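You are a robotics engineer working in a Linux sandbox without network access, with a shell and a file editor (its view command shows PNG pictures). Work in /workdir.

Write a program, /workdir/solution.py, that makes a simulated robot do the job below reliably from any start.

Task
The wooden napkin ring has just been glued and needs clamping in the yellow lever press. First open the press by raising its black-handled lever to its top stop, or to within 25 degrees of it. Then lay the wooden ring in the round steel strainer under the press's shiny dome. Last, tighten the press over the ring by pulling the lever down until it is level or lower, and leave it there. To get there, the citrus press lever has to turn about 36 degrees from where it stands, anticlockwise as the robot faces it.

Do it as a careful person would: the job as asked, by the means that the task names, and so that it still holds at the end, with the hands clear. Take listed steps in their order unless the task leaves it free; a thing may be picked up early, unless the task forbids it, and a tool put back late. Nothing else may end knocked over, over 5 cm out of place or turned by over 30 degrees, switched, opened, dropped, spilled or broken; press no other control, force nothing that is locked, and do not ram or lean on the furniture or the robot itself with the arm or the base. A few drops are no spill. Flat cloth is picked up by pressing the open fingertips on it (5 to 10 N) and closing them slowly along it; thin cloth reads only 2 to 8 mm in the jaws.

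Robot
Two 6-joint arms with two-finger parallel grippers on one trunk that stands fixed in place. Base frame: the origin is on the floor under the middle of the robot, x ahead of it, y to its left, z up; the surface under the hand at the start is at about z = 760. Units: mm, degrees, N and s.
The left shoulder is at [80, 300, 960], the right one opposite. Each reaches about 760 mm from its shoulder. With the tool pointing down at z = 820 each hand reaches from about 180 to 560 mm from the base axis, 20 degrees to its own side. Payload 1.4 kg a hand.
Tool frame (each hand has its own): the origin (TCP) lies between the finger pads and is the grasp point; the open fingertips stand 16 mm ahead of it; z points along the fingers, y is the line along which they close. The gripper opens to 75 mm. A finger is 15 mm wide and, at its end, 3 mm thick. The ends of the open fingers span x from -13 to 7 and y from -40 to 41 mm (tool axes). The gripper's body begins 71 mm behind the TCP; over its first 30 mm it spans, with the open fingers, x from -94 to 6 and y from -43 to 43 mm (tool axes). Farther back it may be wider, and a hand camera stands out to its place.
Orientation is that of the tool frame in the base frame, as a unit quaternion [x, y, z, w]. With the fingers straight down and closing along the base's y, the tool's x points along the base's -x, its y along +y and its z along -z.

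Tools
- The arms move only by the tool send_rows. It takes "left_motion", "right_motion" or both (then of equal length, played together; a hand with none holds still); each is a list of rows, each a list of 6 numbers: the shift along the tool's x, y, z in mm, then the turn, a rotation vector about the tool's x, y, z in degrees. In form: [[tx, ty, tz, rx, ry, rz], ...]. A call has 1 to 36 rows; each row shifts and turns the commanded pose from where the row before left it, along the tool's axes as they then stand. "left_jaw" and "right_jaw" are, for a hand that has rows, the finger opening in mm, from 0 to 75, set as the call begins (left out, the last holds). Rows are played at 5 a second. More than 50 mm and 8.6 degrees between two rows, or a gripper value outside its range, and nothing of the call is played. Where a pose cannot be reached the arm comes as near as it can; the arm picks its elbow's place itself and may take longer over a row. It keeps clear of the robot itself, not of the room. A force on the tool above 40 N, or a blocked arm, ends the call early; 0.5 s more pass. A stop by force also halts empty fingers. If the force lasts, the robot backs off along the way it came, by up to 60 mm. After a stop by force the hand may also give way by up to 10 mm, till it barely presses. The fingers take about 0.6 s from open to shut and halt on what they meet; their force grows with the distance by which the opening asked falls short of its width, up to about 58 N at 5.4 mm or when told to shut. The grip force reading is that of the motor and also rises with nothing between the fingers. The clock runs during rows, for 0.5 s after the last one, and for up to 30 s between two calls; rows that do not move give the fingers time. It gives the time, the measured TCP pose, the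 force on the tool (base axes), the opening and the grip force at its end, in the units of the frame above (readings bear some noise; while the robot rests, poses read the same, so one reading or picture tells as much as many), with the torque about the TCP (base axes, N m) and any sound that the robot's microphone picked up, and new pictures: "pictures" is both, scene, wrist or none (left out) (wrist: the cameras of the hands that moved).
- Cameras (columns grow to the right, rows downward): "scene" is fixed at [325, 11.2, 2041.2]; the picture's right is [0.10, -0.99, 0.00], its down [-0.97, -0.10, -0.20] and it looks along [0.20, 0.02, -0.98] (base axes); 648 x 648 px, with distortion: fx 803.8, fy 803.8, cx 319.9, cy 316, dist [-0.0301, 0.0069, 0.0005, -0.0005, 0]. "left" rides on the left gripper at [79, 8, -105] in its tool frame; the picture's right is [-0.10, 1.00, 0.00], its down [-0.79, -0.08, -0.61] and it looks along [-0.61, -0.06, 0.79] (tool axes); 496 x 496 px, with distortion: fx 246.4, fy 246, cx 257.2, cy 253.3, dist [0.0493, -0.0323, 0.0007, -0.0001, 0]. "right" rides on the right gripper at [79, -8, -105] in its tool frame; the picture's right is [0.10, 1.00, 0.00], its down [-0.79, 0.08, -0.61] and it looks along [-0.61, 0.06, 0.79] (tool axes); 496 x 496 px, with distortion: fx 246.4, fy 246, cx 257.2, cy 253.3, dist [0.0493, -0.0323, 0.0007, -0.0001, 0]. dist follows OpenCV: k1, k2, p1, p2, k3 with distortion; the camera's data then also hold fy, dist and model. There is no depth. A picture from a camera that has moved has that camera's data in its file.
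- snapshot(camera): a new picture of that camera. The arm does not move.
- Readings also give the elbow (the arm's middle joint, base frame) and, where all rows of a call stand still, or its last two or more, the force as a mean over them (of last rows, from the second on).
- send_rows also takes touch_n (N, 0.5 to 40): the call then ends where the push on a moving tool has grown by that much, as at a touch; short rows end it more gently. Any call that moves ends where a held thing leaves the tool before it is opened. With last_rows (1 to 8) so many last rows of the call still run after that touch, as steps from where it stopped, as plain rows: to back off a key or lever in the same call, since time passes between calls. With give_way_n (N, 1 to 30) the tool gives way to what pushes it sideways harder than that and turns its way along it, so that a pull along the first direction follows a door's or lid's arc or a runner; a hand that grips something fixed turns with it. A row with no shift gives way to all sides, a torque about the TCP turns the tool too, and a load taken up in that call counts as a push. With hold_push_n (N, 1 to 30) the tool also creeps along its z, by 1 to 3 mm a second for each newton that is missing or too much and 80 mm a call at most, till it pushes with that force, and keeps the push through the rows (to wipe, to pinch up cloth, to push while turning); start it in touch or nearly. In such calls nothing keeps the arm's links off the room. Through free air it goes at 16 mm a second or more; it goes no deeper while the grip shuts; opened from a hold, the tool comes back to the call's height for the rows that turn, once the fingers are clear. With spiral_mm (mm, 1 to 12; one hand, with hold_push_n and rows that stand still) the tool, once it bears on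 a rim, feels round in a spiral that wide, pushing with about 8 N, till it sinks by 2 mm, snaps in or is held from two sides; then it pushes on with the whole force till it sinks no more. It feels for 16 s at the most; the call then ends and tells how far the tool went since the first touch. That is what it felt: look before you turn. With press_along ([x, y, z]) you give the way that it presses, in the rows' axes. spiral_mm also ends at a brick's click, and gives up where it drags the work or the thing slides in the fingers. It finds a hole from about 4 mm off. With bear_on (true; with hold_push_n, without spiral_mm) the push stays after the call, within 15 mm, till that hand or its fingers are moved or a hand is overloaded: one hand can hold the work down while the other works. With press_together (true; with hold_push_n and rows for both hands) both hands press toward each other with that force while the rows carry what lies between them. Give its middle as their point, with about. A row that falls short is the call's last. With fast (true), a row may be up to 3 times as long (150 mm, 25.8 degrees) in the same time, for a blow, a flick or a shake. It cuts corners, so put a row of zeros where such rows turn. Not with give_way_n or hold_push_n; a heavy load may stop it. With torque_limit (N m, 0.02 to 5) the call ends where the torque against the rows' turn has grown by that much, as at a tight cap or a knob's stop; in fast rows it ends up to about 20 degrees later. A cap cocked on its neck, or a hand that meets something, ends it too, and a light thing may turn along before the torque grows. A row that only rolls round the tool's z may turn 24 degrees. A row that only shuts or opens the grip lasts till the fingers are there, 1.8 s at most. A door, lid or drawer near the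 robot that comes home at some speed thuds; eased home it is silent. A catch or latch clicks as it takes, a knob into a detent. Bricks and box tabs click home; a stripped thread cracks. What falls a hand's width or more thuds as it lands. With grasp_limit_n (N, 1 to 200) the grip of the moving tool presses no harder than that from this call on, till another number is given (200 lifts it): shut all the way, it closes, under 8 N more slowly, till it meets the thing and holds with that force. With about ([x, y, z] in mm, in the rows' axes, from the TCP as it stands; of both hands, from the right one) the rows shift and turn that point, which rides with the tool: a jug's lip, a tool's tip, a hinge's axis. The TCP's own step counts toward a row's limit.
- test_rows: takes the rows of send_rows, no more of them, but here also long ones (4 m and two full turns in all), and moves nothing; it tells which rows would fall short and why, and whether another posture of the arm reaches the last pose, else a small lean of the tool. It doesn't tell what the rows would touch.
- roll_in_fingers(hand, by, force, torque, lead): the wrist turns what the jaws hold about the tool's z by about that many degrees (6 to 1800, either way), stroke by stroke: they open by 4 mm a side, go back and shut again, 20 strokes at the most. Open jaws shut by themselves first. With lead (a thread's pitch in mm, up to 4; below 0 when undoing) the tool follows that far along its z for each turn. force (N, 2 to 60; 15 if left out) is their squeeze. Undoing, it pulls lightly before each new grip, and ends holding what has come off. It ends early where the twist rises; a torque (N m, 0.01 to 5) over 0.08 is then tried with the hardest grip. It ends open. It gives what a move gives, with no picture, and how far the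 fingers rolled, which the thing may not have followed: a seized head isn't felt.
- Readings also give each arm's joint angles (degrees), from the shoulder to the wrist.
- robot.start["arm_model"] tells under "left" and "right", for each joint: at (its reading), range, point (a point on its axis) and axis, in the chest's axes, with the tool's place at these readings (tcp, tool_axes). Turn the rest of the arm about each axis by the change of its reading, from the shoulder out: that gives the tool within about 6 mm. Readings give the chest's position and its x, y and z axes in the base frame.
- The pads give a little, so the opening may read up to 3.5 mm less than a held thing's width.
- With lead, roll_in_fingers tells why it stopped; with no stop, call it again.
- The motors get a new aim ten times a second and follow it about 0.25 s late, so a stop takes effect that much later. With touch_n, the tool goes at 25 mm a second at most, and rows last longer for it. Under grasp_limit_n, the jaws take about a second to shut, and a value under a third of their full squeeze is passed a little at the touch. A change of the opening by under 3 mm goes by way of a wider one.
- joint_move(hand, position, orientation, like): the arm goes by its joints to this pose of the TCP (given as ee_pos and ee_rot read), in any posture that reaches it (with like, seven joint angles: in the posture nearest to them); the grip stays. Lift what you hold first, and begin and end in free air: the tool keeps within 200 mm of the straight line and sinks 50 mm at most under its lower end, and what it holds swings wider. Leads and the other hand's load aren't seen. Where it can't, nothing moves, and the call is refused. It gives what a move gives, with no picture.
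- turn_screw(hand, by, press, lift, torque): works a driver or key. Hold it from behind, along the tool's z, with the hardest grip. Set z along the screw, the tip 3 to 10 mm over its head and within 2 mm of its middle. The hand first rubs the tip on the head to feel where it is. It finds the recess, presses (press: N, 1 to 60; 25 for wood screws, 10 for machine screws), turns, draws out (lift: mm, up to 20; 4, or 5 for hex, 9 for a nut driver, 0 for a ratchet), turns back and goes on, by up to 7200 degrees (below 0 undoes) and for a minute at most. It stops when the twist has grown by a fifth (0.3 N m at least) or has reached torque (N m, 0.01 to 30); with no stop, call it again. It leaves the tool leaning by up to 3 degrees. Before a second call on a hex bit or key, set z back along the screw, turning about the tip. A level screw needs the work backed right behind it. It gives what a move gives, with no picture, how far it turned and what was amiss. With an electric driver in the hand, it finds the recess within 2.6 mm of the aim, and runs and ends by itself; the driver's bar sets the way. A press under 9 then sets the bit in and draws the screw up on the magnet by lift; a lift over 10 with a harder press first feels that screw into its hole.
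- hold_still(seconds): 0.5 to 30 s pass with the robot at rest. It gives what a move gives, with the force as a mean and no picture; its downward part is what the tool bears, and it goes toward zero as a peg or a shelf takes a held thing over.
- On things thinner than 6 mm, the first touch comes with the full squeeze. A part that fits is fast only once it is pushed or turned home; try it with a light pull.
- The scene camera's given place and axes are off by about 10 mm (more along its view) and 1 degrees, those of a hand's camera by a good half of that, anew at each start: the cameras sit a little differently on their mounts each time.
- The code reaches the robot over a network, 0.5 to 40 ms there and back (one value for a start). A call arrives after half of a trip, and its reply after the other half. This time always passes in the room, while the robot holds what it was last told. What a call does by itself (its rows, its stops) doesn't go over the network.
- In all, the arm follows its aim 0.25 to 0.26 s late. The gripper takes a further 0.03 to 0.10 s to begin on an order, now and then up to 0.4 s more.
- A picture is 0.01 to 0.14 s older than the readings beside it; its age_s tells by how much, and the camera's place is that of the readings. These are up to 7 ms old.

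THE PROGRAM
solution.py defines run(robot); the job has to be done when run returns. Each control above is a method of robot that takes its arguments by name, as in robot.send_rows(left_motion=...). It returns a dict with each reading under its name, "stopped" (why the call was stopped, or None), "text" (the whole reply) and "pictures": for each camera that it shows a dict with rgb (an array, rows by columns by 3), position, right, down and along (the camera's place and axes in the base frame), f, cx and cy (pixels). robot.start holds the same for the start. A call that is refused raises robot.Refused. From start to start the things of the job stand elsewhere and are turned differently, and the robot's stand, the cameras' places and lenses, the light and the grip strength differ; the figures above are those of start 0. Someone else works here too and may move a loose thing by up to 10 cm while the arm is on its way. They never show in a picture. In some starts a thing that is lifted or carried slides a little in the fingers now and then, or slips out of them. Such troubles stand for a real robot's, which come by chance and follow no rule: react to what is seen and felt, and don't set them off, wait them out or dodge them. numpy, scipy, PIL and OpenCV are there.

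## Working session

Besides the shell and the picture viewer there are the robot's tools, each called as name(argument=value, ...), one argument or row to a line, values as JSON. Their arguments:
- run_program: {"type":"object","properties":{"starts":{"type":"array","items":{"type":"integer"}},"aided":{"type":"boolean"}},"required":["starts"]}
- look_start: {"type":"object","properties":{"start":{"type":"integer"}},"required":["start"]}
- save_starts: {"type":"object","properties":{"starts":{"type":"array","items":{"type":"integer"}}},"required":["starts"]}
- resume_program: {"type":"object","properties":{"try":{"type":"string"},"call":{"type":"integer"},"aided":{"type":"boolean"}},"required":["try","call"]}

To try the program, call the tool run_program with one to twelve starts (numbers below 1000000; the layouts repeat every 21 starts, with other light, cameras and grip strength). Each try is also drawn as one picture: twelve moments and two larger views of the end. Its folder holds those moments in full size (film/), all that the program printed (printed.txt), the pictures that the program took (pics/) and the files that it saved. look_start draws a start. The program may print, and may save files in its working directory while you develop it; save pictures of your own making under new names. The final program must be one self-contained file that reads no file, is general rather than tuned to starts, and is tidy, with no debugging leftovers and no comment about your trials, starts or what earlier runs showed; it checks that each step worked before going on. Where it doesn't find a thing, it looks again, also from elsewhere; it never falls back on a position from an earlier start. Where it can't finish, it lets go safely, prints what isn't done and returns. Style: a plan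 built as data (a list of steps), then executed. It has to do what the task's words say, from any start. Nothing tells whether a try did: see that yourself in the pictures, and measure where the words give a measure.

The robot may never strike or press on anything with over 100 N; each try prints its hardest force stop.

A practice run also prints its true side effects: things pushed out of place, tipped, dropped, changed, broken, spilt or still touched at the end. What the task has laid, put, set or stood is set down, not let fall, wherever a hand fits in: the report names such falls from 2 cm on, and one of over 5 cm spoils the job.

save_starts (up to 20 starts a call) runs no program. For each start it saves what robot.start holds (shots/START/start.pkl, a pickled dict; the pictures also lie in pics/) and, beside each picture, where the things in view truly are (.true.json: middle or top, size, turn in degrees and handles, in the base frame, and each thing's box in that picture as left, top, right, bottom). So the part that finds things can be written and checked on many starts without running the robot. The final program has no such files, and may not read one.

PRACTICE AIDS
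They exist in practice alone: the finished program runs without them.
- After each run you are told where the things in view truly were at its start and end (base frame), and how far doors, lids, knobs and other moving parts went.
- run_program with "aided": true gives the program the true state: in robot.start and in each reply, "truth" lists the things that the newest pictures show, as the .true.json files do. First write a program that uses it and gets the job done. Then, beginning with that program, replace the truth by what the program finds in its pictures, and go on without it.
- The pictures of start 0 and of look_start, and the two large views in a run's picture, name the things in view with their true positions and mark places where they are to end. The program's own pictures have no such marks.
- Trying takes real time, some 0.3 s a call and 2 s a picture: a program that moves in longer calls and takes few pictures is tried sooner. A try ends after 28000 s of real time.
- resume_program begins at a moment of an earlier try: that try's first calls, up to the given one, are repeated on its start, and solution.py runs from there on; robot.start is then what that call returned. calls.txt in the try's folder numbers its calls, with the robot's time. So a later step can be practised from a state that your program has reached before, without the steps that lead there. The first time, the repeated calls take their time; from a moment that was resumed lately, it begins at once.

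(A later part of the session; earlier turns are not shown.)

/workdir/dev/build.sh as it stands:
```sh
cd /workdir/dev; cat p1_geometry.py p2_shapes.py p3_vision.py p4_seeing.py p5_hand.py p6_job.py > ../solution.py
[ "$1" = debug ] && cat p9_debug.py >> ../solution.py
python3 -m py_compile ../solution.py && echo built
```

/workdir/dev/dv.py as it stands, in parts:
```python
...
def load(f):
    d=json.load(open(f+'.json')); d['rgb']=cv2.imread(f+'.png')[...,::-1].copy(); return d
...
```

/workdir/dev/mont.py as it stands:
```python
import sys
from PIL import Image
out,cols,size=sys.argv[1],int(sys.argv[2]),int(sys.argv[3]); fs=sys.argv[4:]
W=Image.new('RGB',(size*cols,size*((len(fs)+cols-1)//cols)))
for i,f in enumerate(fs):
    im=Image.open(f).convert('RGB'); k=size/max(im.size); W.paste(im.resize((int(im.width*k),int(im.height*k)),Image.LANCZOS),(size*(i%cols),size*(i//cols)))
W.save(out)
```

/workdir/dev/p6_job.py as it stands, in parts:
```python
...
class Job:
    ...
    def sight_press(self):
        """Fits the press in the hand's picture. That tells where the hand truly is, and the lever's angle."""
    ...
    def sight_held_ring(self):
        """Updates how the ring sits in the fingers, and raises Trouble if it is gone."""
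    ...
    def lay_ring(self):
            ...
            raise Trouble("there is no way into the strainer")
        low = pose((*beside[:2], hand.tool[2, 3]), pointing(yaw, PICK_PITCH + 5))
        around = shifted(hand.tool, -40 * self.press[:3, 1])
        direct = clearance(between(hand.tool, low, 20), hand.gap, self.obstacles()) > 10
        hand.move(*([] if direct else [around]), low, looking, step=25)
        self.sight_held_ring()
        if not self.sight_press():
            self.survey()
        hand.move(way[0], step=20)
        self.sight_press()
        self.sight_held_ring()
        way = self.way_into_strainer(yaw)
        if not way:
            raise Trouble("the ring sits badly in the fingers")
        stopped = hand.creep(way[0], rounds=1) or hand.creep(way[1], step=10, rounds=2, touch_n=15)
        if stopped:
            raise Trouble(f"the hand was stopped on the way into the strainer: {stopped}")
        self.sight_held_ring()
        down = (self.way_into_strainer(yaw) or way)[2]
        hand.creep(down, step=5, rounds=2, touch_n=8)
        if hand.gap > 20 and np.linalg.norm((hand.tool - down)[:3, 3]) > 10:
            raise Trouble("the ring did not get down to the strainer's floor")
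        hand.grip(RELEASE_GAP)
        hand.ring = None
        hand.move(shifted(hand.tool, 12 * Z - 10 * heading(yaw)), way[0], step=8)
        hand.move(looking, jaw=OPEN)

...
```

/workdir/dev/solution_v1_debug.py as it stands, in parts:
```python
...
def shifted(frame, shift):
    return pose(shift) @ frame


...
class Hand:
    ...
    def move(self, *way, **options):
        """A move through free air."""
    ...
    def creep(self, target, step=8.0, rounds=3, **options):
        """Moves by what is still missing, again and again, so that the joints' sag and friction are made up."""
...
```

View /workdir/runs/009_start2/film.png

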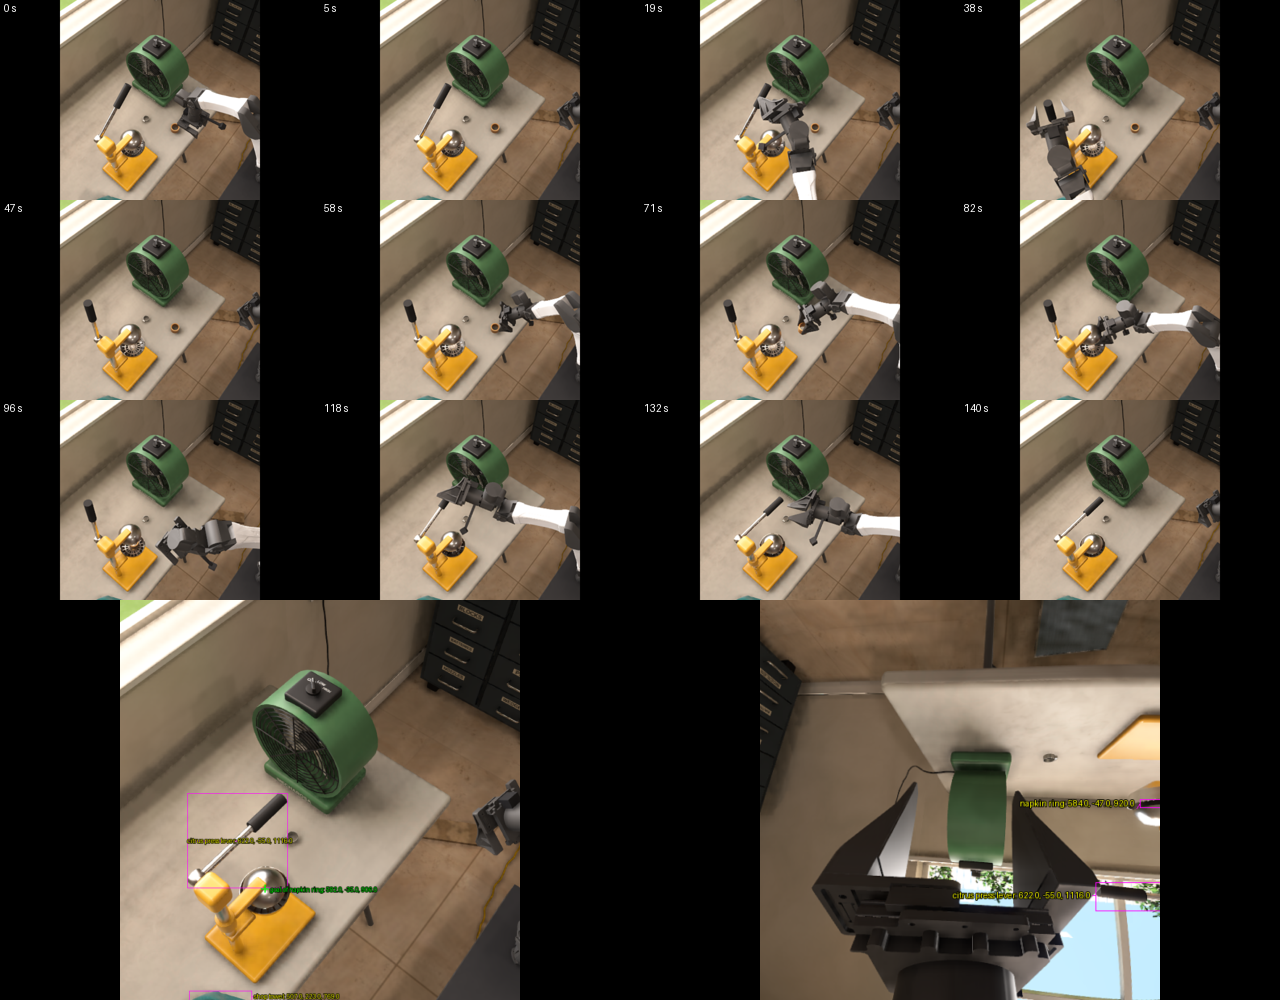

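run_program(
  starts=[4,5,6,7,8,9,11,12],
)

```text
start 4: the program ran to its end; ended at 125 s after 93 calls; force stops 0; side effects: none; picture: runs/010_start4/film.png
truly, at the start (base frame, mm): citrus press lever middle [590.0, -97.0, 1202.0], turned to 46.3 degrees (shut 0.0, open 100.0); napkin ring middle [476.0, -258.0, 774.0], turned -20.0 degrees; press strainer top [550.0, -106.0, 906.0], turned 0.0 degrees; shop towel middle [507.0, 223.0, 769.0], its own corners [[549.0, 244.0, 761.0], [567.0, 325.0, 762.0], [395.0, 251.0, 748.0], [444.0, 132.0, 762.0]], 60% lying open; gray battery pack middle [600.0, 450.0, 789.0], turned -95.0 degrees; hose clamp middle [650.0, -298.0, 766.0], turned 90.0 degrees; citrus press middle [550.0, -71.0, 952.0], turned 0.0 degrees; press cup middle [550.0, -77.0, 1001.0], slid to 51.0 (shut 0.0, open 110.0); teal battery pack middle [590.0, 600.0, 789.0], turned -95.0 degrees; fan rotor middle [770.0, -420.0, 935.0], turned to 0.0 degrees (shut 0.0, open 360.0); axial fan middle [770.0, -430.0, 930.0], turned -180.0 degrees
truly, at the end (base frame, mm): citrus press lever middle [590.0, -126.0, 1116.0], turned to 87.4 degrees (shut 0.0, open 100.0); napkin ring middle [554.0, -116.0, 920.0], turned -3.0 degrees; press strainer top [550.0, -106.0, 906.0], turned 0.0 degrees; shop towel middle [507.0, 223.0, 769.0], its own corners [[549.0, 244.0, 761.0], [567.0, 325.0, 762.0], [395.0, 251.0, 748.0], [444.0, 132.0, 762.0]], 60% lying open; gray battery pack middle [600.0, 450.0, 789.0], turned -95.0 degrees; press cup middle [550.0, -77.0, 956.0], slid to 96.1 (shut 0.0, open 110.0); teal battery pack middle [590.0, 600.0, 789.0], turned -95.0 degrees
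truly, parts that move: citrus press lever turns from 0 (shut) to 100 (open) degrees: 46.3 at the start, -0 to 87.5 on the way, 87.4 at the end; press cup slides from 0 (shut) to 110 (open) mm: 51 at the start, -0 to 96.2 on the way, 96.1 at the end; fan rotor turns from 0 (shut) to 360 (open) degrees: 0 at the start, 0 to 0 on the way, 0 at the end; axial fan dial turns from 0 (shut) to 90 (open) degrees: 0 at the start, 0 to 0 on the way, 0 at the end
done: move the hands out of the way
done: find the press
done: raise the lever to its top stop
done: pick up the ring
done: lay the ring in the strainer
done: pull the lever down to level or lower
done: move the hands clear

start 5: the program ran to its end; ended at 129 s after 96 calls; force stops 0; side effects: none; picture: runs/010_start5/film.png
truly, at the start (base frame, mm): citrus press lever middle [590.0, -136.0, 1202.0], turned to 46.3 degrees (shut 0.0, open 100.0); napkin ring middle [460.0, -312.0, 774.0], turned -65.0 degrees; press strainer top [550.0, -145.0, 906.0], turned 0.0 degrees; shop towel middle [507.0, 173.0, 769.0], its own corners [[549.0, 194.0, 761.0], [567.0, 275.0, 762.0], [395.0, 201.0, 748.0], [444.0, 82.0, 762.0]], 60% lying open; gray battery pack middle [600.0, 400.0, 789.0], turned -95.0 degrees; citrus press middle [550.0, -110.0, 952.0], turned 0.0 degrees; press cup middle [550.0, -116.0, 1001.0], slid to 51.0 (shut 0.0, open 110.0); hose clamp middle [650.0, -337.0, 766.0], turned 90.0 degrees; teal battery pack middle [590.0, 550.0, 789.0], turned -95.0 degrees; fan rotor middle [770.0, -470.0, 935.0], turned to 0.0 degrees (shut 0.0, open 360.0); axial fan middle [770.0, -480.0, 930.0], turned -180.0 degrees
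truly, at the end (base frame, mm): citrus press lever middle [590.0, -165.0, 1116.0], turned to 87.4 degrees (shut 0.0, open 100.0); napkin ring middle [544.0, -144.0, 920.0], turned -52.0 degrees; press strainer top [550.0, -145.0, 906.0], turned 0.0 degrees; gray battery pack middle [600.0, 400.0, 789.0], turned -95.0 degrees; shop towel middle [507.0, 173.0, 769.0], its own corners [[549.0, 194.0, 761.0], [567.0, 275.0, 762.0], [395.0, 201.0, 748.0], [444.0, 82.0, 762.0]], 60% lying open; teal battery pack middle [590.0, 550.0, 789.0], turned -95.0 degrees; press cup middle [550.0, -116.0, 956.0], slid to 96.1 (shut 0.0, open 110.0)
truly, parts that move: citrus press lever turns from 0 (shut) to 100 (open) degrees: 46.3 at the start, -0 to 87.4 on the way, 87.4 at the end; press cup slides from 0 (shut) to 110 (open) mm: 51 at the start, -0 to 96.2 on the way, 96.1 at the end; fan rotor turns from 0 (shut) to 360 (open) degrees: 0 at the start, 0 to 0 on the way, 0 at the end; axial fan dial turns from 0 (shut) to 90 (open) degrees: 0 at the start, 0 to 0 on the way, 0 at the end
done: move the hands out of the way
done: find the press
done: raise the lever to its top stop
done: pick up the ring
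done: lay the ring in the strainer
done: pull the lever down to level or lower
done: move the hands clear

start 6: the program ran to its end; ended at 140 s after 99 calls; force stops 0; side effects: none; picture: runs/010_start6/film.png
truly, at the start (base frame, mm): citrus press lever middle [572.0, 124.0, 1202.0], turned to 46.3 degrees (shut 0.0, open 100.0); napkin ring middle [393.0, -90.0, 774.0], turned 32.0 degrees; press strainer top [532.0, 115.0, 906.0], turned 0.0 degrees; shop towel middle [457.0, 373.0, 769.0], its own corners [[499.0, 394.0, 761.0], [517.0, 475.0, 762.0], [345.0, 401.0, 748.0], [394.0, 282.0, 762.0]], 60% lying open; citrus press middle [532.0, 150.0, 952.0], turned 0.0 degrees; press cup middle [532.0, 144.0, 1001.0], slid to 51.0 (shut 0.0, open 110.0); axial fan middle [720.0, -280.0, 930.0], turned -180.0 degrees; fan rotor middle [720.0, -270.0, 935.0], turned to 0.0 degrees (shut 0.0, open 360.0); hose clamp middle [632.0, -77.0, 766.0], turned 90.0 degrees; gray battery pack middle [550.0, 600.0, 789.0], turned -95.0 degrees; axial fan dial middle [720.0, -280.0, 1109.0], turned to 0.0 degrees (shut 0.0, open 90.0)
truly, at the end (base frame, mm): citrus press lever middle [572.0, 95.0, 1116.0], turned to 87.4 degrees (shut 0.0, open 100.0); napkin ring middle [526.0, 105.0, 920.0], turned 59.0 degrees; press strainer top [532.0, 115.0, 906.0], turned 0.0 degrees; shop towel middle [457.0, 373.0, 769.0], its own corners [[499.0, 394.0, 761.0], [517.0, 475.0, 762.0], [345.0, 401.0, 748.0], [394.0, 282.0, 762.0]], 60% lying open; press cup middle [532.0, 144.0, 956.0], slid to 96.1 (shut 0.0, open 110.0); citrus press middle [532.0, 150.0, 952.0], turned 0.0 degrees; gray battery pack middle [550.0, 600.0, 789.0], turned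 -95.0 degrees
truly, parts that move: citrus press lever turns from 0 (shut) to 100 (open) degrees: 46.3 at the start, -0 to 87.4 on the way, 87.4 at the end; press cup slides from 0 (shut) to 110 (open) mm: 51 at the start, -0 to 96.2 on the way, 96.1 at the end; fan rotor turns from 0 (shut) to 360 (open) degrees: 0 at the start, 0 to 0 on the way, 0 at the end; axial fan dial turns from 0 (shut) to 90 (open) degrees: 0 at the start, 0 to 0 on the way, 0 at the end
done: move the hands out of the way
done: find the press
done: raise the lever to its top stop
done: pick up the ring
done: lay the ring in the strainer
done: pull the lever down to level or lower
done: move the hands clear

start 7: the program ran to its end; ended at 152 s after 112 calls; force stops 0; side effects: none; picture: runs/010_start7/film.png
truly, at the start (base frame, mm): citrus press lever middle [577.0, -26.0, 1202.0], turned to 46.3 degrees (shut 0.0, open 100.0); napkin ring middle [490.0, -248.0, 774.0], turned -74.0 degrees; press strainer top [537.0, -35.0, 906.0], turned 0.0 degrees; shop towel middle [557.0, 223.0, 769.0], its own corners [[599.0, 244.0, 761.0], [617.0, 325.0, 762.0], [445.0, 251.0, 748.0], [494.0, 132.0, 762.0]], 60% lying open; hose clamp middle [637.0, -227.0, 766.0], turned 90.0 degrees; citrus press middle [537.0, 0.0, 952.0], turned 0.0 degrees; gray battery pack middle [650.0, 450.0, 789.0], turned -95.0 degrees; press cup middle [537.0, -6.0, 1001.0], slid to 51.0 (shut 0.0, open 110.0); teal battery pack middle [640.0, 600.0, 789.0], turned -95.0 degrees; fan rotor middle [820.0, -420.0, 935.0], turned to 0.0 degrees (shut 0.0, open 360.0); axial fan middle [820.0, -430.0, 930.0], turned -180.0 degrees
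truly, at the end (base frame, mm): citrus press lever middle [577.0, -55.0, 1116.0], turned to 87.4 degrees (shut 0.0, open 100.0); napkin ring middle [541.0, -42.0, 920.0], turned -52.0 degrees; press strainer top [537.0, -35.0, 906.0], turned 0.0 degrees; shop towel middle [557.0, 223.0, 769.0], its own corners [[599.0, 244.0, 761.0], [617.0, 325.0, 762.0], [445.0, 251.0, 748.0], [494.0, 132.0, 762.0]], 60% lying open
truly, parts that move: citrus press lever turns from 0 (shut) to 100 (open) degrees: 46.3 at the start, -0 to 87.4 on the way, 87.4 at the end; press cup slides from 0 (shut) to 110 (open) mm: 51 at the start, -0 to 96.2 on the way, 96.1 at the end; fan rotor turns from 0 (shut) to 360 (open) degrees: 0 at the start, 0 to 0 on the way, 0 at the end; axial fan dial turns from 0 (shut) to 90 (open) degrees: 0 at the start, 0 to 0 on the way, 0 at the end
done: move the hands out of the way
done: find the press
done: raise the lever to its top stop
done: pick up the ring
trouble with 'lay the ring in the strainer': the ring sits badly in the fingers
done: pick up the ring
done: lay the ring in the strainer
done: pull the lever down to level or lower
done: move the hands clear

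start 8: the program ran to its end; ended at 135 s after 100 calls; force stops 0; side effects: none; picture: runs/010_start8/film.png
truly, at the start (base frame, mm): citrus press lever middle [551.0, 74.0, 1202.0], turned to 46.3 degrees (shut 0.0, open 100.0); napkin ring middle [472.0, -89.0, 774.0], turned 29.0 degrees; press strainer top [511.0, 65.0, 906.0], turned 0.0 degrees; shop towel middle [407.0, 323.0, 769.0], its own corners [[449.0, 344.0, 761.0], [467.0, 425.0, 762.0], [295.0, 351.0, 748.0], [344.0, 232.0, 762.0]], 60% lying open; citrus press middle [511.0, 100.0, 952.0], turned 0.0 degrees; press cup middle [511.0, 94.0, 1001.0], slid to 51.0 (shut 0.0, open 110.0); axial fan middle [670.0, -330.0, 930.0], turned -180.0 degrees; gray battery pack middle [500.0, 550.0, 789.0], turned -95.0 degrees; hose clamp middle [611.0, -127.0, 766.0], turned 90.0 degrees; axial fan dial middle [670.0, -330.0, 1109.0], turned to 0.0 degrees (shut 0.0, open 90.0)
truly, at the end (base frame, mm): citrus press lever middle [551.0, 45.0, 1116.0], turned to 87.4 degrees (shut 0.0, open 100.0); napkin ring middle [512.0, 54.0, 920.0], turned 36.0 degrees; press strainer top [511.0, 65.0, 906.0], turned 0.0 degrees; shop towel middle [407.0, 323.0, 769.0], its own corners [[449.0, 344.0, 761.0], [467.0, 425.0, 762.0], [295.0, 351.0, 748.0], [344.0, 232.0, 762.0]], 60% lying open; gray battery pack middle [500.0, 550.0, 789.0], turned -95.0 degrees; press cup middle [511.0, 94.0, 956.0], slid to 96.1 (shut 0.0, open 110.0); citrus press middle [511.0, 100.0, 952.0], turned 0.0 degrees; axial fan dial middle [670.0, -330.0, 1109.0], turned to 0.0 degrees (shut 0.0, open 90.0); fan rotor middle [670.0, -320.0, 935.0], turned to 0.0 degrees (shut 0.0, open 360.0);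 axial fan middle [670.0, -330.0, 930.0], turned -180.0 degrees
truly, parts that move: citrus press lever turns from 0 (shut) to 100 (open) degrees: 46.3 at the start, -0 to 87.4 on the way, 87.4 at the end; press cup slides from 0 (shut) to 110 (open) mm: 51 at the start, -0 to 96.2 on the way, 96.1 at the end; axial fan dial turns from 0 (shut) to 90 (open) degrees: 0 at the start, 0 to 0 on the way, 0 at the end; fan rotor turns from 0 (shut) to 360 (open) degrees: 0 at the start, 0 to 0 on the way, 0 at the end
done: move the hands out of the way
done: find the press
done: raise the lever to its top stop
done: pick up the ring
done: lay the ring in the strainer
done: pull the lever down to level or lower
done: move the hands clear

start 9: the program ran to its end; ended at 136 s after 100 calls; force stops 0; side effects: none; picture: runs/010_start9/film.png
truly, at the start (base frame, mm): citrus press lever middle [547.0, 74.0, 1202.0], turned to 46.3 degrees (shut 0.0, open 100.0); napkin ring middle [342.0, -59.0, 774.0], turned 82.0 degrees; press strainer top [507.0, 65.0, 906.0], turned 0.0 degrees; shop towel middle [407.0, 323.0, 769.0], its own corners [[449.0, 344.0, 761.0], [467.0, 425.0, 762.0], [295.0, 351.0, 748.0], [344.0, 232.0, 762.0]], 60% lying open; citrus press middle [507.0, 100.0, 952.0], turned 0.0 degrees; press cup middle [507.0, 94.0, 1001.0], slid to 51.0 (shut 0.0, open 110.0); axial fan middle [670.0, -330.0, 930.0], turned -180.0 degrees; gray battery pack middle [500.0, 550.0, 789.0], turned -95.0 degrees; hose clamp middle [607.0, -127.0, 766.0], turned 90.0 degrees; axial fan dial middle [670.0, -330.0, 1109.0], turned to 0.0 degrees (shut 0.0, open 90.0); teal battery pack middle [490.0, 700.0, 789.0], turned -95.0 degrees
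truly, at the end (base frame, mm): citrus press lever middle [547.0, 45.0, 1116.0], turned to 87.4 degrees (shut 0.0, open 100.0); napkin ring middle [507.0, 53.0, 920.0], turned 100.0 degrees; press strainer top [507.0, 65.0, 906.0], turned 0.0 degrees; shop towel middle [407.0, 323.0, 769.0], its own corners [[449.0, 344.0, 761.0], [467.0, 425.0, 762.0], [295.0, 351.0, 748.0], [344.0, 232.0, 762.0]], 60% lying open; gray battery pack middle [500.0, 550.0, 789.0], turned -95.0 degrees; press cup middle [507.0, 94.0, 956.0], slid to 96.1 (shut 0.0, open 110.0); citrus press middle [507.0, 100.0, 952.0], turned 0.0 degrees; axial fan dial middle [670.0, -330.0, 1109.0], turned to 0.0 degrees (shut 0.0, open 90.0); fan rotor middle [670.0, -320.0, 935.0], turned to 0.0 degrees (shut 0.0, open 360.0); axial fan middle [670.0, -330.0, 930.0], turned -180.0 degrees; teal battery pack middle [490.0, 700.0, 789.0], turned -95.0 degrees
truly, parts that move: citrus press lever turns from 0 (shut) to 100 (open) degrees: 46.3 at the start, -0 to 87.5 on the way, 87.4 at the end; press cup slides from 0 (shut) to 110 (open) mm: 51 at the start, -0 to 96.2 on the way, 96.1 at the end; axial fan dial turns from 0 (shut) to 90 (open) degrees: 0 at the start, 0 to 0 on the way, 0 at the end; fan rotor turns from 0 (shut) to 360 (open) degrees: 0 at the start, 0 to 0 on the way, 0 at the end
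done: move the hands out of the way
done: find the press
done: raise the lever to its top stop
done: pick up the ring
done: lay the ring in the strainer
done: pull the lever down to level or lower
done: move the hands clear

start 11: the program ran to its end; ended at 158 s after 116 calls; force stops 0; side effects: none; picture: runs/010_start11/film.png
truly, at the start (base frame, mm): citrus press lever middle [532.0, -26.0, 1202.0], turned to 46.3 degrees (shut 0.0, open 100.0); napkin ring middle [457.0, -159.0, 774.0], turned -140.0 degrees; shop towel middle [507.0, 223.0, 769.0], its own corners [[549.0, 244.0, 761.0], [567.0, 325.0, 762.0], [395.0, 251.0, 748.0], [444.0, 132.0, 762.0]], 60% lying open; hose clamp middle [592.0, -227.0, 766.0], turned 90.0 degrees; gray battery pack middle [600.0, 450.0, 789.0], turned -95.0 degrees; citrus press middle [492.0, 0.0, 952.0], turned 0.0 degrees; press cup middle [492.0, -6.0, 1001.0], slid to 51.0 (shut 0.0, open 110.0); teal battery pack middle [590.0, 600.0, 789.0], turned -95.0 degrees; axial fan middle [770.0, -430.0, 930.0], turned -180.0 degrees
truly, at the end (base frame, mm): citrus press lever middle [532.0, -55.0, 1116.0], turned to 87.4 degrees (shut 0.0, open 100.0); napkin ring middle [499.0, -43.0, 920.0], turned -138.0 degrees; press strainer top [492.0, -35.0, 906.0], turned 0.0 degrees; shop towel middle [507.0, 223.0, 769.0], its own corners [[549.0, 244.0, 761.0], [567.0, 325.0, 762.0], [395.0, 251.0, 748.0], [444.0, 132.0, 762.0]], 60% lying open; gray battery pack middle [600.0, 450.0, 789.0], turned -95.0 degrees
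truly, parts that move: citrus press lever turns from 0 (shut) to 100 (open) degrees: 46.3 at the start, -0 to 87.5 on the way, 87.4 at the end; press cup slides from 0 (shut) to 110 (open) mm: 51 at the start, -0 to 96.2 on the way, 96.1 at the end; axial fan dial turns from 0 (shut) to 90 (open) degrees: 0 at the start, 0 to 0 on the way, 0 at the end
done: move the hands out of the way
done: find the press
done: raise the lever to its top stop
done: pick up the ring
trouble with 'lay the ring in the strainer': the ring did not get down to the strainer's floor
done: pick up the ring
done: lay the ring in the strainer
done: pull the lever down to level or lower
done: move the hands clear

start 12: the program ran to its end; ended at 135 s after 99 calls; force stops 0; side effects: none; picture: runs/010_start12/film.png
truly, at the start (base frame, mm): citrus press lever middle [635.0, -76.0, 1202.0], turned to 46.3 degrees (shut 0.0, open 100.0); napkin ring middle [569.0, -202.0, 774.0], turned -174.0 degrees; press strainer top [595.0, -85.0, 906.0], turned 0.0 degrees; shop towel middle [507.0, 173.0, 769.0], its own corners [[549.0, 194.0, 761.0], [567.0, 275.0, 762.0], [395.0, 201.0, 748.0], [444.0, 82.0, 762.0]], 60% lying open; gray battery pack middle [600.0, 400.0, 789.0], turned -95.0 degrees; hose clamp middle [695.0, -277.0, 766.0], turned 90.0 degrees; teal battery pack middle [590.0, 550.0, 789.0], turned -95.0 degrees; citrus press middle [595.0, -50.0, 952.0], turned 0.0 degrees; press cup middle [595.0, -56.0, 1001.0], slid to 51.0 (shut 0.0, open 110.0); fan rotor middle [770.0, -470.0, 935.0], turned to 0.0 degrees (shut 0.0, open 360.0); axial fan middle [770.0, -480.0, 930.0], turned -180.0 degrees
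truly, at the end (base frame, mm): citrus press lever middle [635.0, -105.0, 1116.0], turned to 87.4 degrees (shut 0.0, open 100.0); napkin ring middle [594.0, -97.0, 920.0], turned 174.0 degrees; press strainer top [595.0, -85.0, 906.0], turned 0.0 degrees; gray battery pack middle [600.0, 400.0, 789.0], turned -95.0 degrees; shop towel middle [507.0, 173.0, 769.0], its own corners [[549.0, 194.0, 761.0], [567.0, 275.0, 762.0], [395.0, 201.0, 748.0], [444.0, 82.0, 762.0]], 60% lying open; teal battery pack middle [590.0, 550.0, 789.0], turned -95.0 degrees
truly, parts that move: citrus press lever turns from 0 (shut) to 100 (open) degrees: 46.3 at the start, -0 to 87.4 on the way, 87.4 at the end; press cup slides from 0 (shut) to 110 (open) mm: 51 at the start, -0 to 96.2 on the way, 96.1 at the end; fan rotor turns from 0 (shut) to 360 (open) degrees: 0 at the start, 0 to 0 on the way, 0 at the end; axial fan dial turns from 0 (shut) to 90 (open) degrees: 0 at the start, 0 to 0 on the way, 0 at the end
done: move the hands out of the way
done: find the press
done: raise the lever to its top stop
done: pick up the ring
done: lay the ring in the strainer
done: pull the lever down to level or lower
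done: move the hands clear
```

```bash
cd /workdir
cat > dev/lg.sh <<'E'
# usage: lg.sh run from-pattern count
sed -n "/$2/,\$p" /workdir/runs/$1/log.txt | head -$3 | sed 's/array//g; s/held None//; s/ H 0.0//; s/ret None//; s/ret True//; s/ret False/FALSE/; s/grasp_limit_n/gl/' | tr -s ' ' | cut -c1-${4:-190}
E
bash dev/lg.sh 010_start7 sight_held_ring 14 | grep '>'; bash dev/lg.sh 010_start11 'sight_held_ring' 21 | tail -12; grep -h "in strainer" runs/010_*/log.txt | tr '\n' ' '; grep -h "sight_held_ring right" runs/010_start[45689]/log.txt runs/010_start12/log.txt| sed 's/.*sup/sup/; s/ n 3.*held//; s/array//' | paste - - - - | tr -s ' '
```

```text
 > 6 sight_held_ring right sup 0.89 n 3 off [-8.7 -9.3 -5.6] skew [-1.8 2.1 -0.7] lever 85.2 held (([2.8, 0.3, 6.3]), 39.6)
 > 7 sight_held_ring right sup 0.85 n 3 off [-8.7 -9.3 -5.6] skew [-1.8 2.1 -0.7] lever 85.2 held (([3.6, 0.5, 7.2]), 36.6)
 > 8 sight_press right sup 0.93 n 2 off [-11.3 -9.7 -12.5] skew [-1.5 1.4 -0.7] lever 85.8 held (([3.6, 0.5, 7.2]), 36.6)
 > 9 sight_press right sup 0.79 n 10 off [ -4.6 -9.5 -12.2] skew [-0.9 2.2 0.2] lever 71.2 held (([3.6, 0.5, 7.2]), 36.6)
 > 10 sight_held_ring right sup 0.85 n 3 off [ -4.6 -9.5 -12.2] skew [-0.9 2.2 0.2] lever 71.2 held (([3.1, 1.1, 7.3]), 37.3)
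 > 9 sight_press right sup 0.5 n 9 off [-13.4 -5.7 -11.8] skew [1.2 2. 1.7] lever 84.8 FALSE held (([ 5.6, -0.4, 4.9]), 38.5)
49 sight_held_ring r t66.7 n 1 [ 444.4 -124.7 980.5] lag [ 2.4 -1.4 3.2] 0.7 F [ 0.5 -0.5 2.3] gap 41.2 
 > 10 sight_held_ring right sup 0.88 n 3 off [-13.4 -5.7 -11.8] skew [1.2 2. 1.7] lever 84.8 held (([ 3.8, -0.1, 7.4]), 40.2)
51 lay_ring r t67.5 n 1 [ 436.5 -122.7 964.2] lag [-3.3 -0.5 -8.2] 1.7 F [ 1.2 0.6 -2.7] gap 41.2 
52 lay_ring r t71.2 n 8 [481. -60. 984.3] lag [-2.7 -1.4 0.6] 0.2 F [-3.2 -2. 0.9] gap 40.9 {'touch_n': 15} 
53 lay_ring r t72.2 n 1 [481.5 -58.7 974.9] lag [-1.7 -1.1 -0. ] 0.1 F [-4.3 -1.8 -2.8] gap 40.9 {'touch_n': 15} 
54 sight_held_ring r t73.0 n 1 [481.7 -58.7 975.2] lag [-1.5 -1.1 0.3] 0.1 F [-3.2 -1.8 0. ] gap 40.9 
 > 11 sight_held_ring right sup 0.91 n 3 off [-13.4 -5.7 -11.8] skew [1.2 2. 1.7] lever 84.8 held (([4.2, 0.1, 6.7]), 39.4)
56 lay_ring r t74.8 n 7 [483. -55.1 963.8] lag [-3.2 -4. 18.5] 0.6 F [-0.4 -0.6 -0.6] gap 40.9 {'touch_n': 8} ["stopped in row 6 (right hand): the force on the tool changed by as much as was
57 back_off r t77.6 n 11 [ 443.2 -129.1 1014.9] lag [3.8 1.7 1.4] 0.8 F [3.2 0.6 0.7] gap 40.9 
58 back_off r t80.5 n 12 [ 261.4 -409.5 1032.6] lag [-2. 4.8 0.8] 0.8 F [-0.1 2.9 -3.1] gap 40.9 
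60 sight_held_ring r t82.6 n 1 [ 261.5 -409.6 1032.8] lag [-1.9 4.7 1. ] 0.7 F [ 0.8 1.6 -2.3] gap 40.9 
  > in strainer 0.71 12.2   > in strainer 0.72 12.2   > in strainer 0.82 10.8   > in strainer 0.6 7.1   > in strainer 0.89 13.4   > in strainer 0.65 8.5   > in strainer 0.87 12.0   > in strainer 0.67 13.0 sup 0.84 (([ 5.9, -0.1, 1.6]), 40.3)	sup 0.86 (([ 6.9, -0.1, 1.3]), 38.4)	sup 0.88 (([6.6, 0.2, 1.4]), 39.2)	sup 0.9 (([ 6.1, -0.1, 2.5]), 38.0)
sup 0.89 (([9.3, 0.8, 3. ]), 42.2)	sup 0.84 (([9.1, 0.6, 3.4]), 43.0)	sup 0.92 (([10.5, 0. , 1.1]), 41.4)	sup 0.82 (([10.6, 0.1, 0.9]), 40.6)
sup 0.96 (([ 3.2, -0.1, 4.6]), 39.6)	sup 0.85 (([ 4.1, -0.2, 3.6]), 39.7)	sup 0.89 (([ 3.9, -0.1, 3.5]), 40.2)	sup 0.86 (([3.5, 0.4, 5.3]), 37.5)
sup 0.8 (([5.2, 0. , 0.9]), 39.4)	sup 0.89 (([ 9.7, -0.4, -3.6]), 43.0)	sup 0.91 (([ 9.1, -0.2, -2.7]), 43.1)	sup 0.81 (([ 8.8, -0.4, -2.3]), 42.5)
sup 0.88 (([6.7, 0.5, 3.4]), 40.6)	sup 0.87 (([7.3, 0.2, 2.1]), 41.7)	sup 0.82 (([7.5, 0.5, 3.8]), 37.8)	sup 0.93 (([6.4, 1.3, 4.5]), 39.1)
sup 0.87 (([ 2.3, -0.1, 6.2]), 38.7)	sup 0.96 (([ 1.8, -0.1, 5.2]), 42.5)	sup 0.85 (([2.3, 0. , 6.8]), 37.9)	sup 0.88 (([ 1.9, -0.2, 6.9]), 38.4)
```

```bash
cd /workdir; bash dev/lg.sh 010_start11 'sight_held_ring' 40 | grep -n -e '> ' -e 'lay_ring' | sed -n '3,5p;14,30p' | cut -c1-170; cd runs/010_start11; python3 /workdir/dev/mont.py /workdir/m.png 4 400 fit08.jpg fit11.jpg fit14.jpg fit17.jpg; ls film
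```

```text
5: > 7 sight_held_ring right sup 0.88 n 3 off [-12.8 -8.2 -5.4] skew [0.5 2.9 2.1] lever 85.4 held (([ 5.6, -0.4, 4.9]), 38.5)
7: > 8 sight_press right sup 0.89 n 2 off [-13.4 -5.7 -11.8] skew [1.2 2. 1.7] lever 84.8 held (([ 5.6, -0.4, 4.9]), 38.5)
8:46 lay_ring r t64.6 n 4 [ 444.6 -124.9 980.6] lag [ 2.6 -1.6 3.3] 0.7 F [ 0.4 -0.4 3.5] gap 41.2 
23:62 lay_ring r t86.1 n 14 [ 407.8 -168.9 1002.9] lag [1.7 1. 1.9] 1.2 F [4.7 0.7 1.7] gap 40.9 
25: > 13 sight_held_ring right sup 0.88 n 3 off [0. 0. 0.] skew [0. 0. 0.] lever 84.4 held (([ 6.3, -0.2, 4.7]), 37.3)
27: > 14 sight_press right sup 0.92 n 2 off [-12.4 -8. -9.1] skew [1.4 2.3 2.2] lever 86.3 held (([ 6.3, -0.2, 4.7]), 37.3)
28:67 lay_ring r t89.4 n 4 [ 445.1 -121.8 981. ] lag [ 2.1 -1.1 6.7] 1.3 F [-0.1 -0.7 3.4] gap 40.9 
30: > 15 sight_press right sup 0.52 n 9 off [-12.4 -8. -9.1] skew [1.4 2.3 2.2] lever 86.3 FALSE held (([ 6.3, -0.2, 4.7]), 37.3)
32: > 16 sight_held_ring right sup 0.91 n 3 off [-12.4 -8. -9.1] skew [1.4 2.3 2.2] lever 86.3 held (([ 5. , -0.1, 6.3]), 37.5)
33:72 lay_ring r t92.3 n 1 [ 442.5 -120.2 972.3] lag [1.4 0.2 4.7] 1.1 F [-0.7 0.6 2.2] gap 40.9 
34:73 lay_ring r t95.8 n 8 [479.4 -58.8 973. ] lag [-0.3 -1.7 3.9] 0.6 F [-2.4 -1.3 1.4] gap 40.9 {'touch_n': 15} 
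35:74 lay_ring r t96.7 n 1 [482. -56.5 973.9] lag [ 0.6 -1.4 4. ] 0.6 F [-0.4 -0.9 3.1] gap 40.9 {'touch_n': 15} 
37: > 17 sight_held_ring right sup 0.91 n 3 off [-12.4 -8. -9.1] skew [1.4 2.3 2.2] lever 86.3 held (([4.4, 0.1, 6.8]), 38.1)
38:77 lay_ring r t99.5 n 7 [485.6 -51.7 945.2] lag [ 1.9 -1.2 6. ] 0.8 F [-0.6 -0.5 2.2] gap 40.9 {'touch_n': 8} 
39:78 lay_ring r t100.2 n 1 [484.5 -51. 944.5] lag [ 1.9 -0.5 7.1] 0.9 F [ 0.2 -0.9 3.4] gap 40.9 {'touch_n': 8} 
40:79 lay_ring r t101.6 n 3 [484.4 -51. 943.4] lag [ 1.8 -0.5 6. ] 0.7 F [ 0.6 -0.1 1.5] gap 54.1 {'gl': 25, 'right_jaw': 54.0} 
00_0s.png
01_12s.png
02_30s.png
03_42s.png
04_50s.png
05_68s.png
06_81s.png
07_91s.png
08_105s.png
09_121s.png
10_147s.png
11_158s.png
```

View /workdir/m.png

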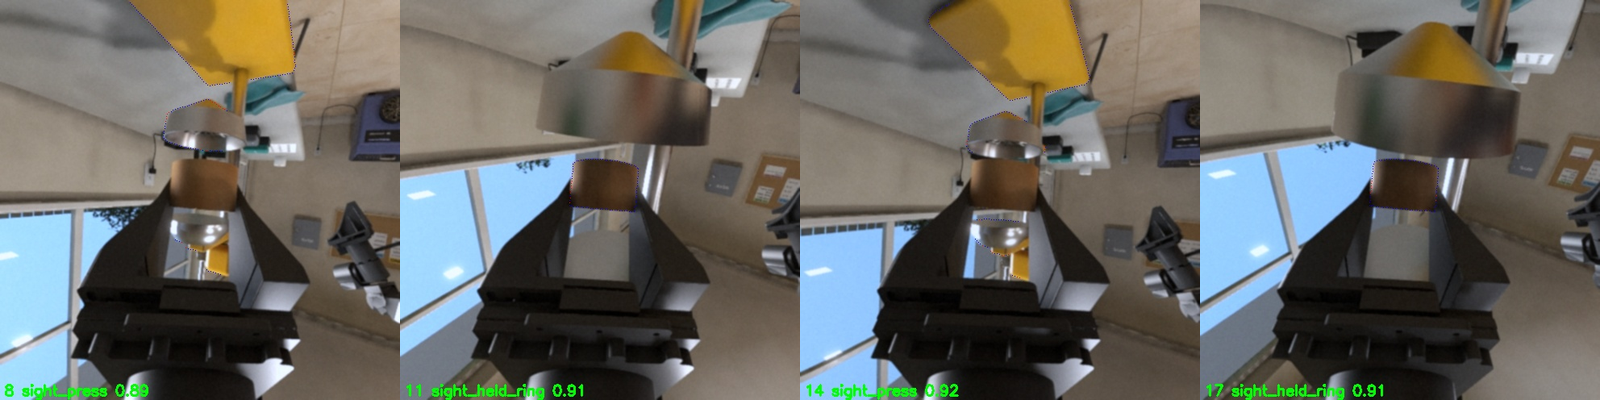

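```bash
cd /workdir/dev; python3 - <<'E'
s=open('p6_job.py').read()
s=s.replace('''        hand.move(way[0], step=20)
        self.sight_press()
        self.sight_held_ring()
''','''        hand.move(way[0], step=20)
        self.sight_held_ring()
''')
s=s.replace("hand.creep(way[1], step=10, rounds=2, touch_n=15)","hand.creep(way[1], step=10, rounds=2, touch_n=22)")
s=s.replace("hand.creep(down, step=5, rounds=2, touch_n=8)","hand.creep(shifted(down, -2 * Z), step=5, touch_n=22)")
open('p6_job.py','w').write(s)
E
bash build.sh debug
cat > summ.py <<'E'
import sys,re,glob,json,numpy as np
for d in sys.argv[1:]:
    s=int(d.rstrip('/').split('start')[1]); L=open(d+'/log.txt').read().split('\n')
    T={t['name']:t for t in json.load(open(f'/workdir/shots/{s%21}/pics/000_scene.true.json'))['things']} if s%21<20 else None
    rel=np.array(T['napkin ring']['centre'][:2])-T['citrus press']['centre'][:2] if T else np.zeros(2)
    seen=[np.array(m.group(1).split(','),float)[:2]-rel for l in L if 'sight_ring' in l and (m:=re.search(r'ret \(array\(\[(.*?)\]',l))]
    sup=lambda k:min([float(m.group(1)) for l in L if k in l and (m:=re.search(r'sup ([\d.]+)',l))] or [9])
    lev=[m.group(1) for l in L if 'sight_press' in l and (m:=re.search(r'lever (\S+)',l))]
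    print(s,'ring',[tuple(x.round().astype(int).tolist()) for x in seen],'sup p/h/r/hr',sup('sight_press'),sup('sight_handle'),sup('sight_ring'),sup('sight_held'),'lev',lev[0],lev[1],lev[-1],[l.split()[3] for l in L if 'in strainer' in l],'stops',sum('stopped in' in l for l in L))
E
python3 summ.py ../runs/009_* ../runs/010_*
```

```text
built
0 ring [(0, -5), (1, -3)] sup p/h/r/hr 0.77 0.97 1.0 0.89 lev 39.7 85.5 -1.6 ['0.77'] stops 0
1 ring [(-5, 6), (-1, 7)] sup p/h/r/hr 0.77 0.94 0.89 0.87 lev 39.2 85.2 -2.0 ['0.63'] stops 0
2 ring [(12, -10), (7, -8)] sup p/h/r/hr 0.77 0.82 0.81 0.85 lev 39.5 84.2 -2.7 ['0.86'] stops 0
3 ring [(-1, -2), (0, 0)] sup p/h/r/hr 0.74 0.96 0.96 0.87 lev 39.4 85.2 -1.7 ['0.59'] stops 0
11 ring [(-3, 1), (-1, 0)] sup p/h/r/hr 0.5 0.97 0.88 0.82 lev 39.4 85.4 -1.9 ['0.71'] stops 1
12 ring [(-5, -2), (-3, 3)] sup p/h/r/hr 0.75 0.93 0.89 0.85 lev 39.2 84.5 -2.0 ['0.72'] stops 0
4 ring [(1, -5), (2, -3)] sup p/h/r/hr 0.72 0.96 0.91 0.84 lev 39.2 85.7 -1.9 ['0.82'] stops 0
5 ring [(-6, 18), (-5, 14)] sup p/h/r/hr 0.69 0.99 0.99 0.82 lev 39.2 85.5 -1.6 ['0.6'] stops 0
6 ring [(-1, -3), (1, 1)] sup p/h/r/hr 0.72 0.93 0.97 0.85 lev 39.8 86.5 -1.3 ['0.89'] stops 0
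7 ring [(4, 1), (6, 0)] sup p/h/r/hr 0.49 0.99 0.95 0.64 lev 39.7 85.2 -1.9 ['0.65'] stops 0
8 ring [(3, 3), (4, 7)] sup p/h/r/hr 0.74 0.97 0.87 0.8 lev 39.7 85.7 -1.4 ['0.87'] stops 0
9 ring [(3, 1), (4, 4)] sup p/h/r/hr 0.71 0.94 0.96 0.82 lev 39.7 85.7 -1.5 ['0.67'] stops 0
```

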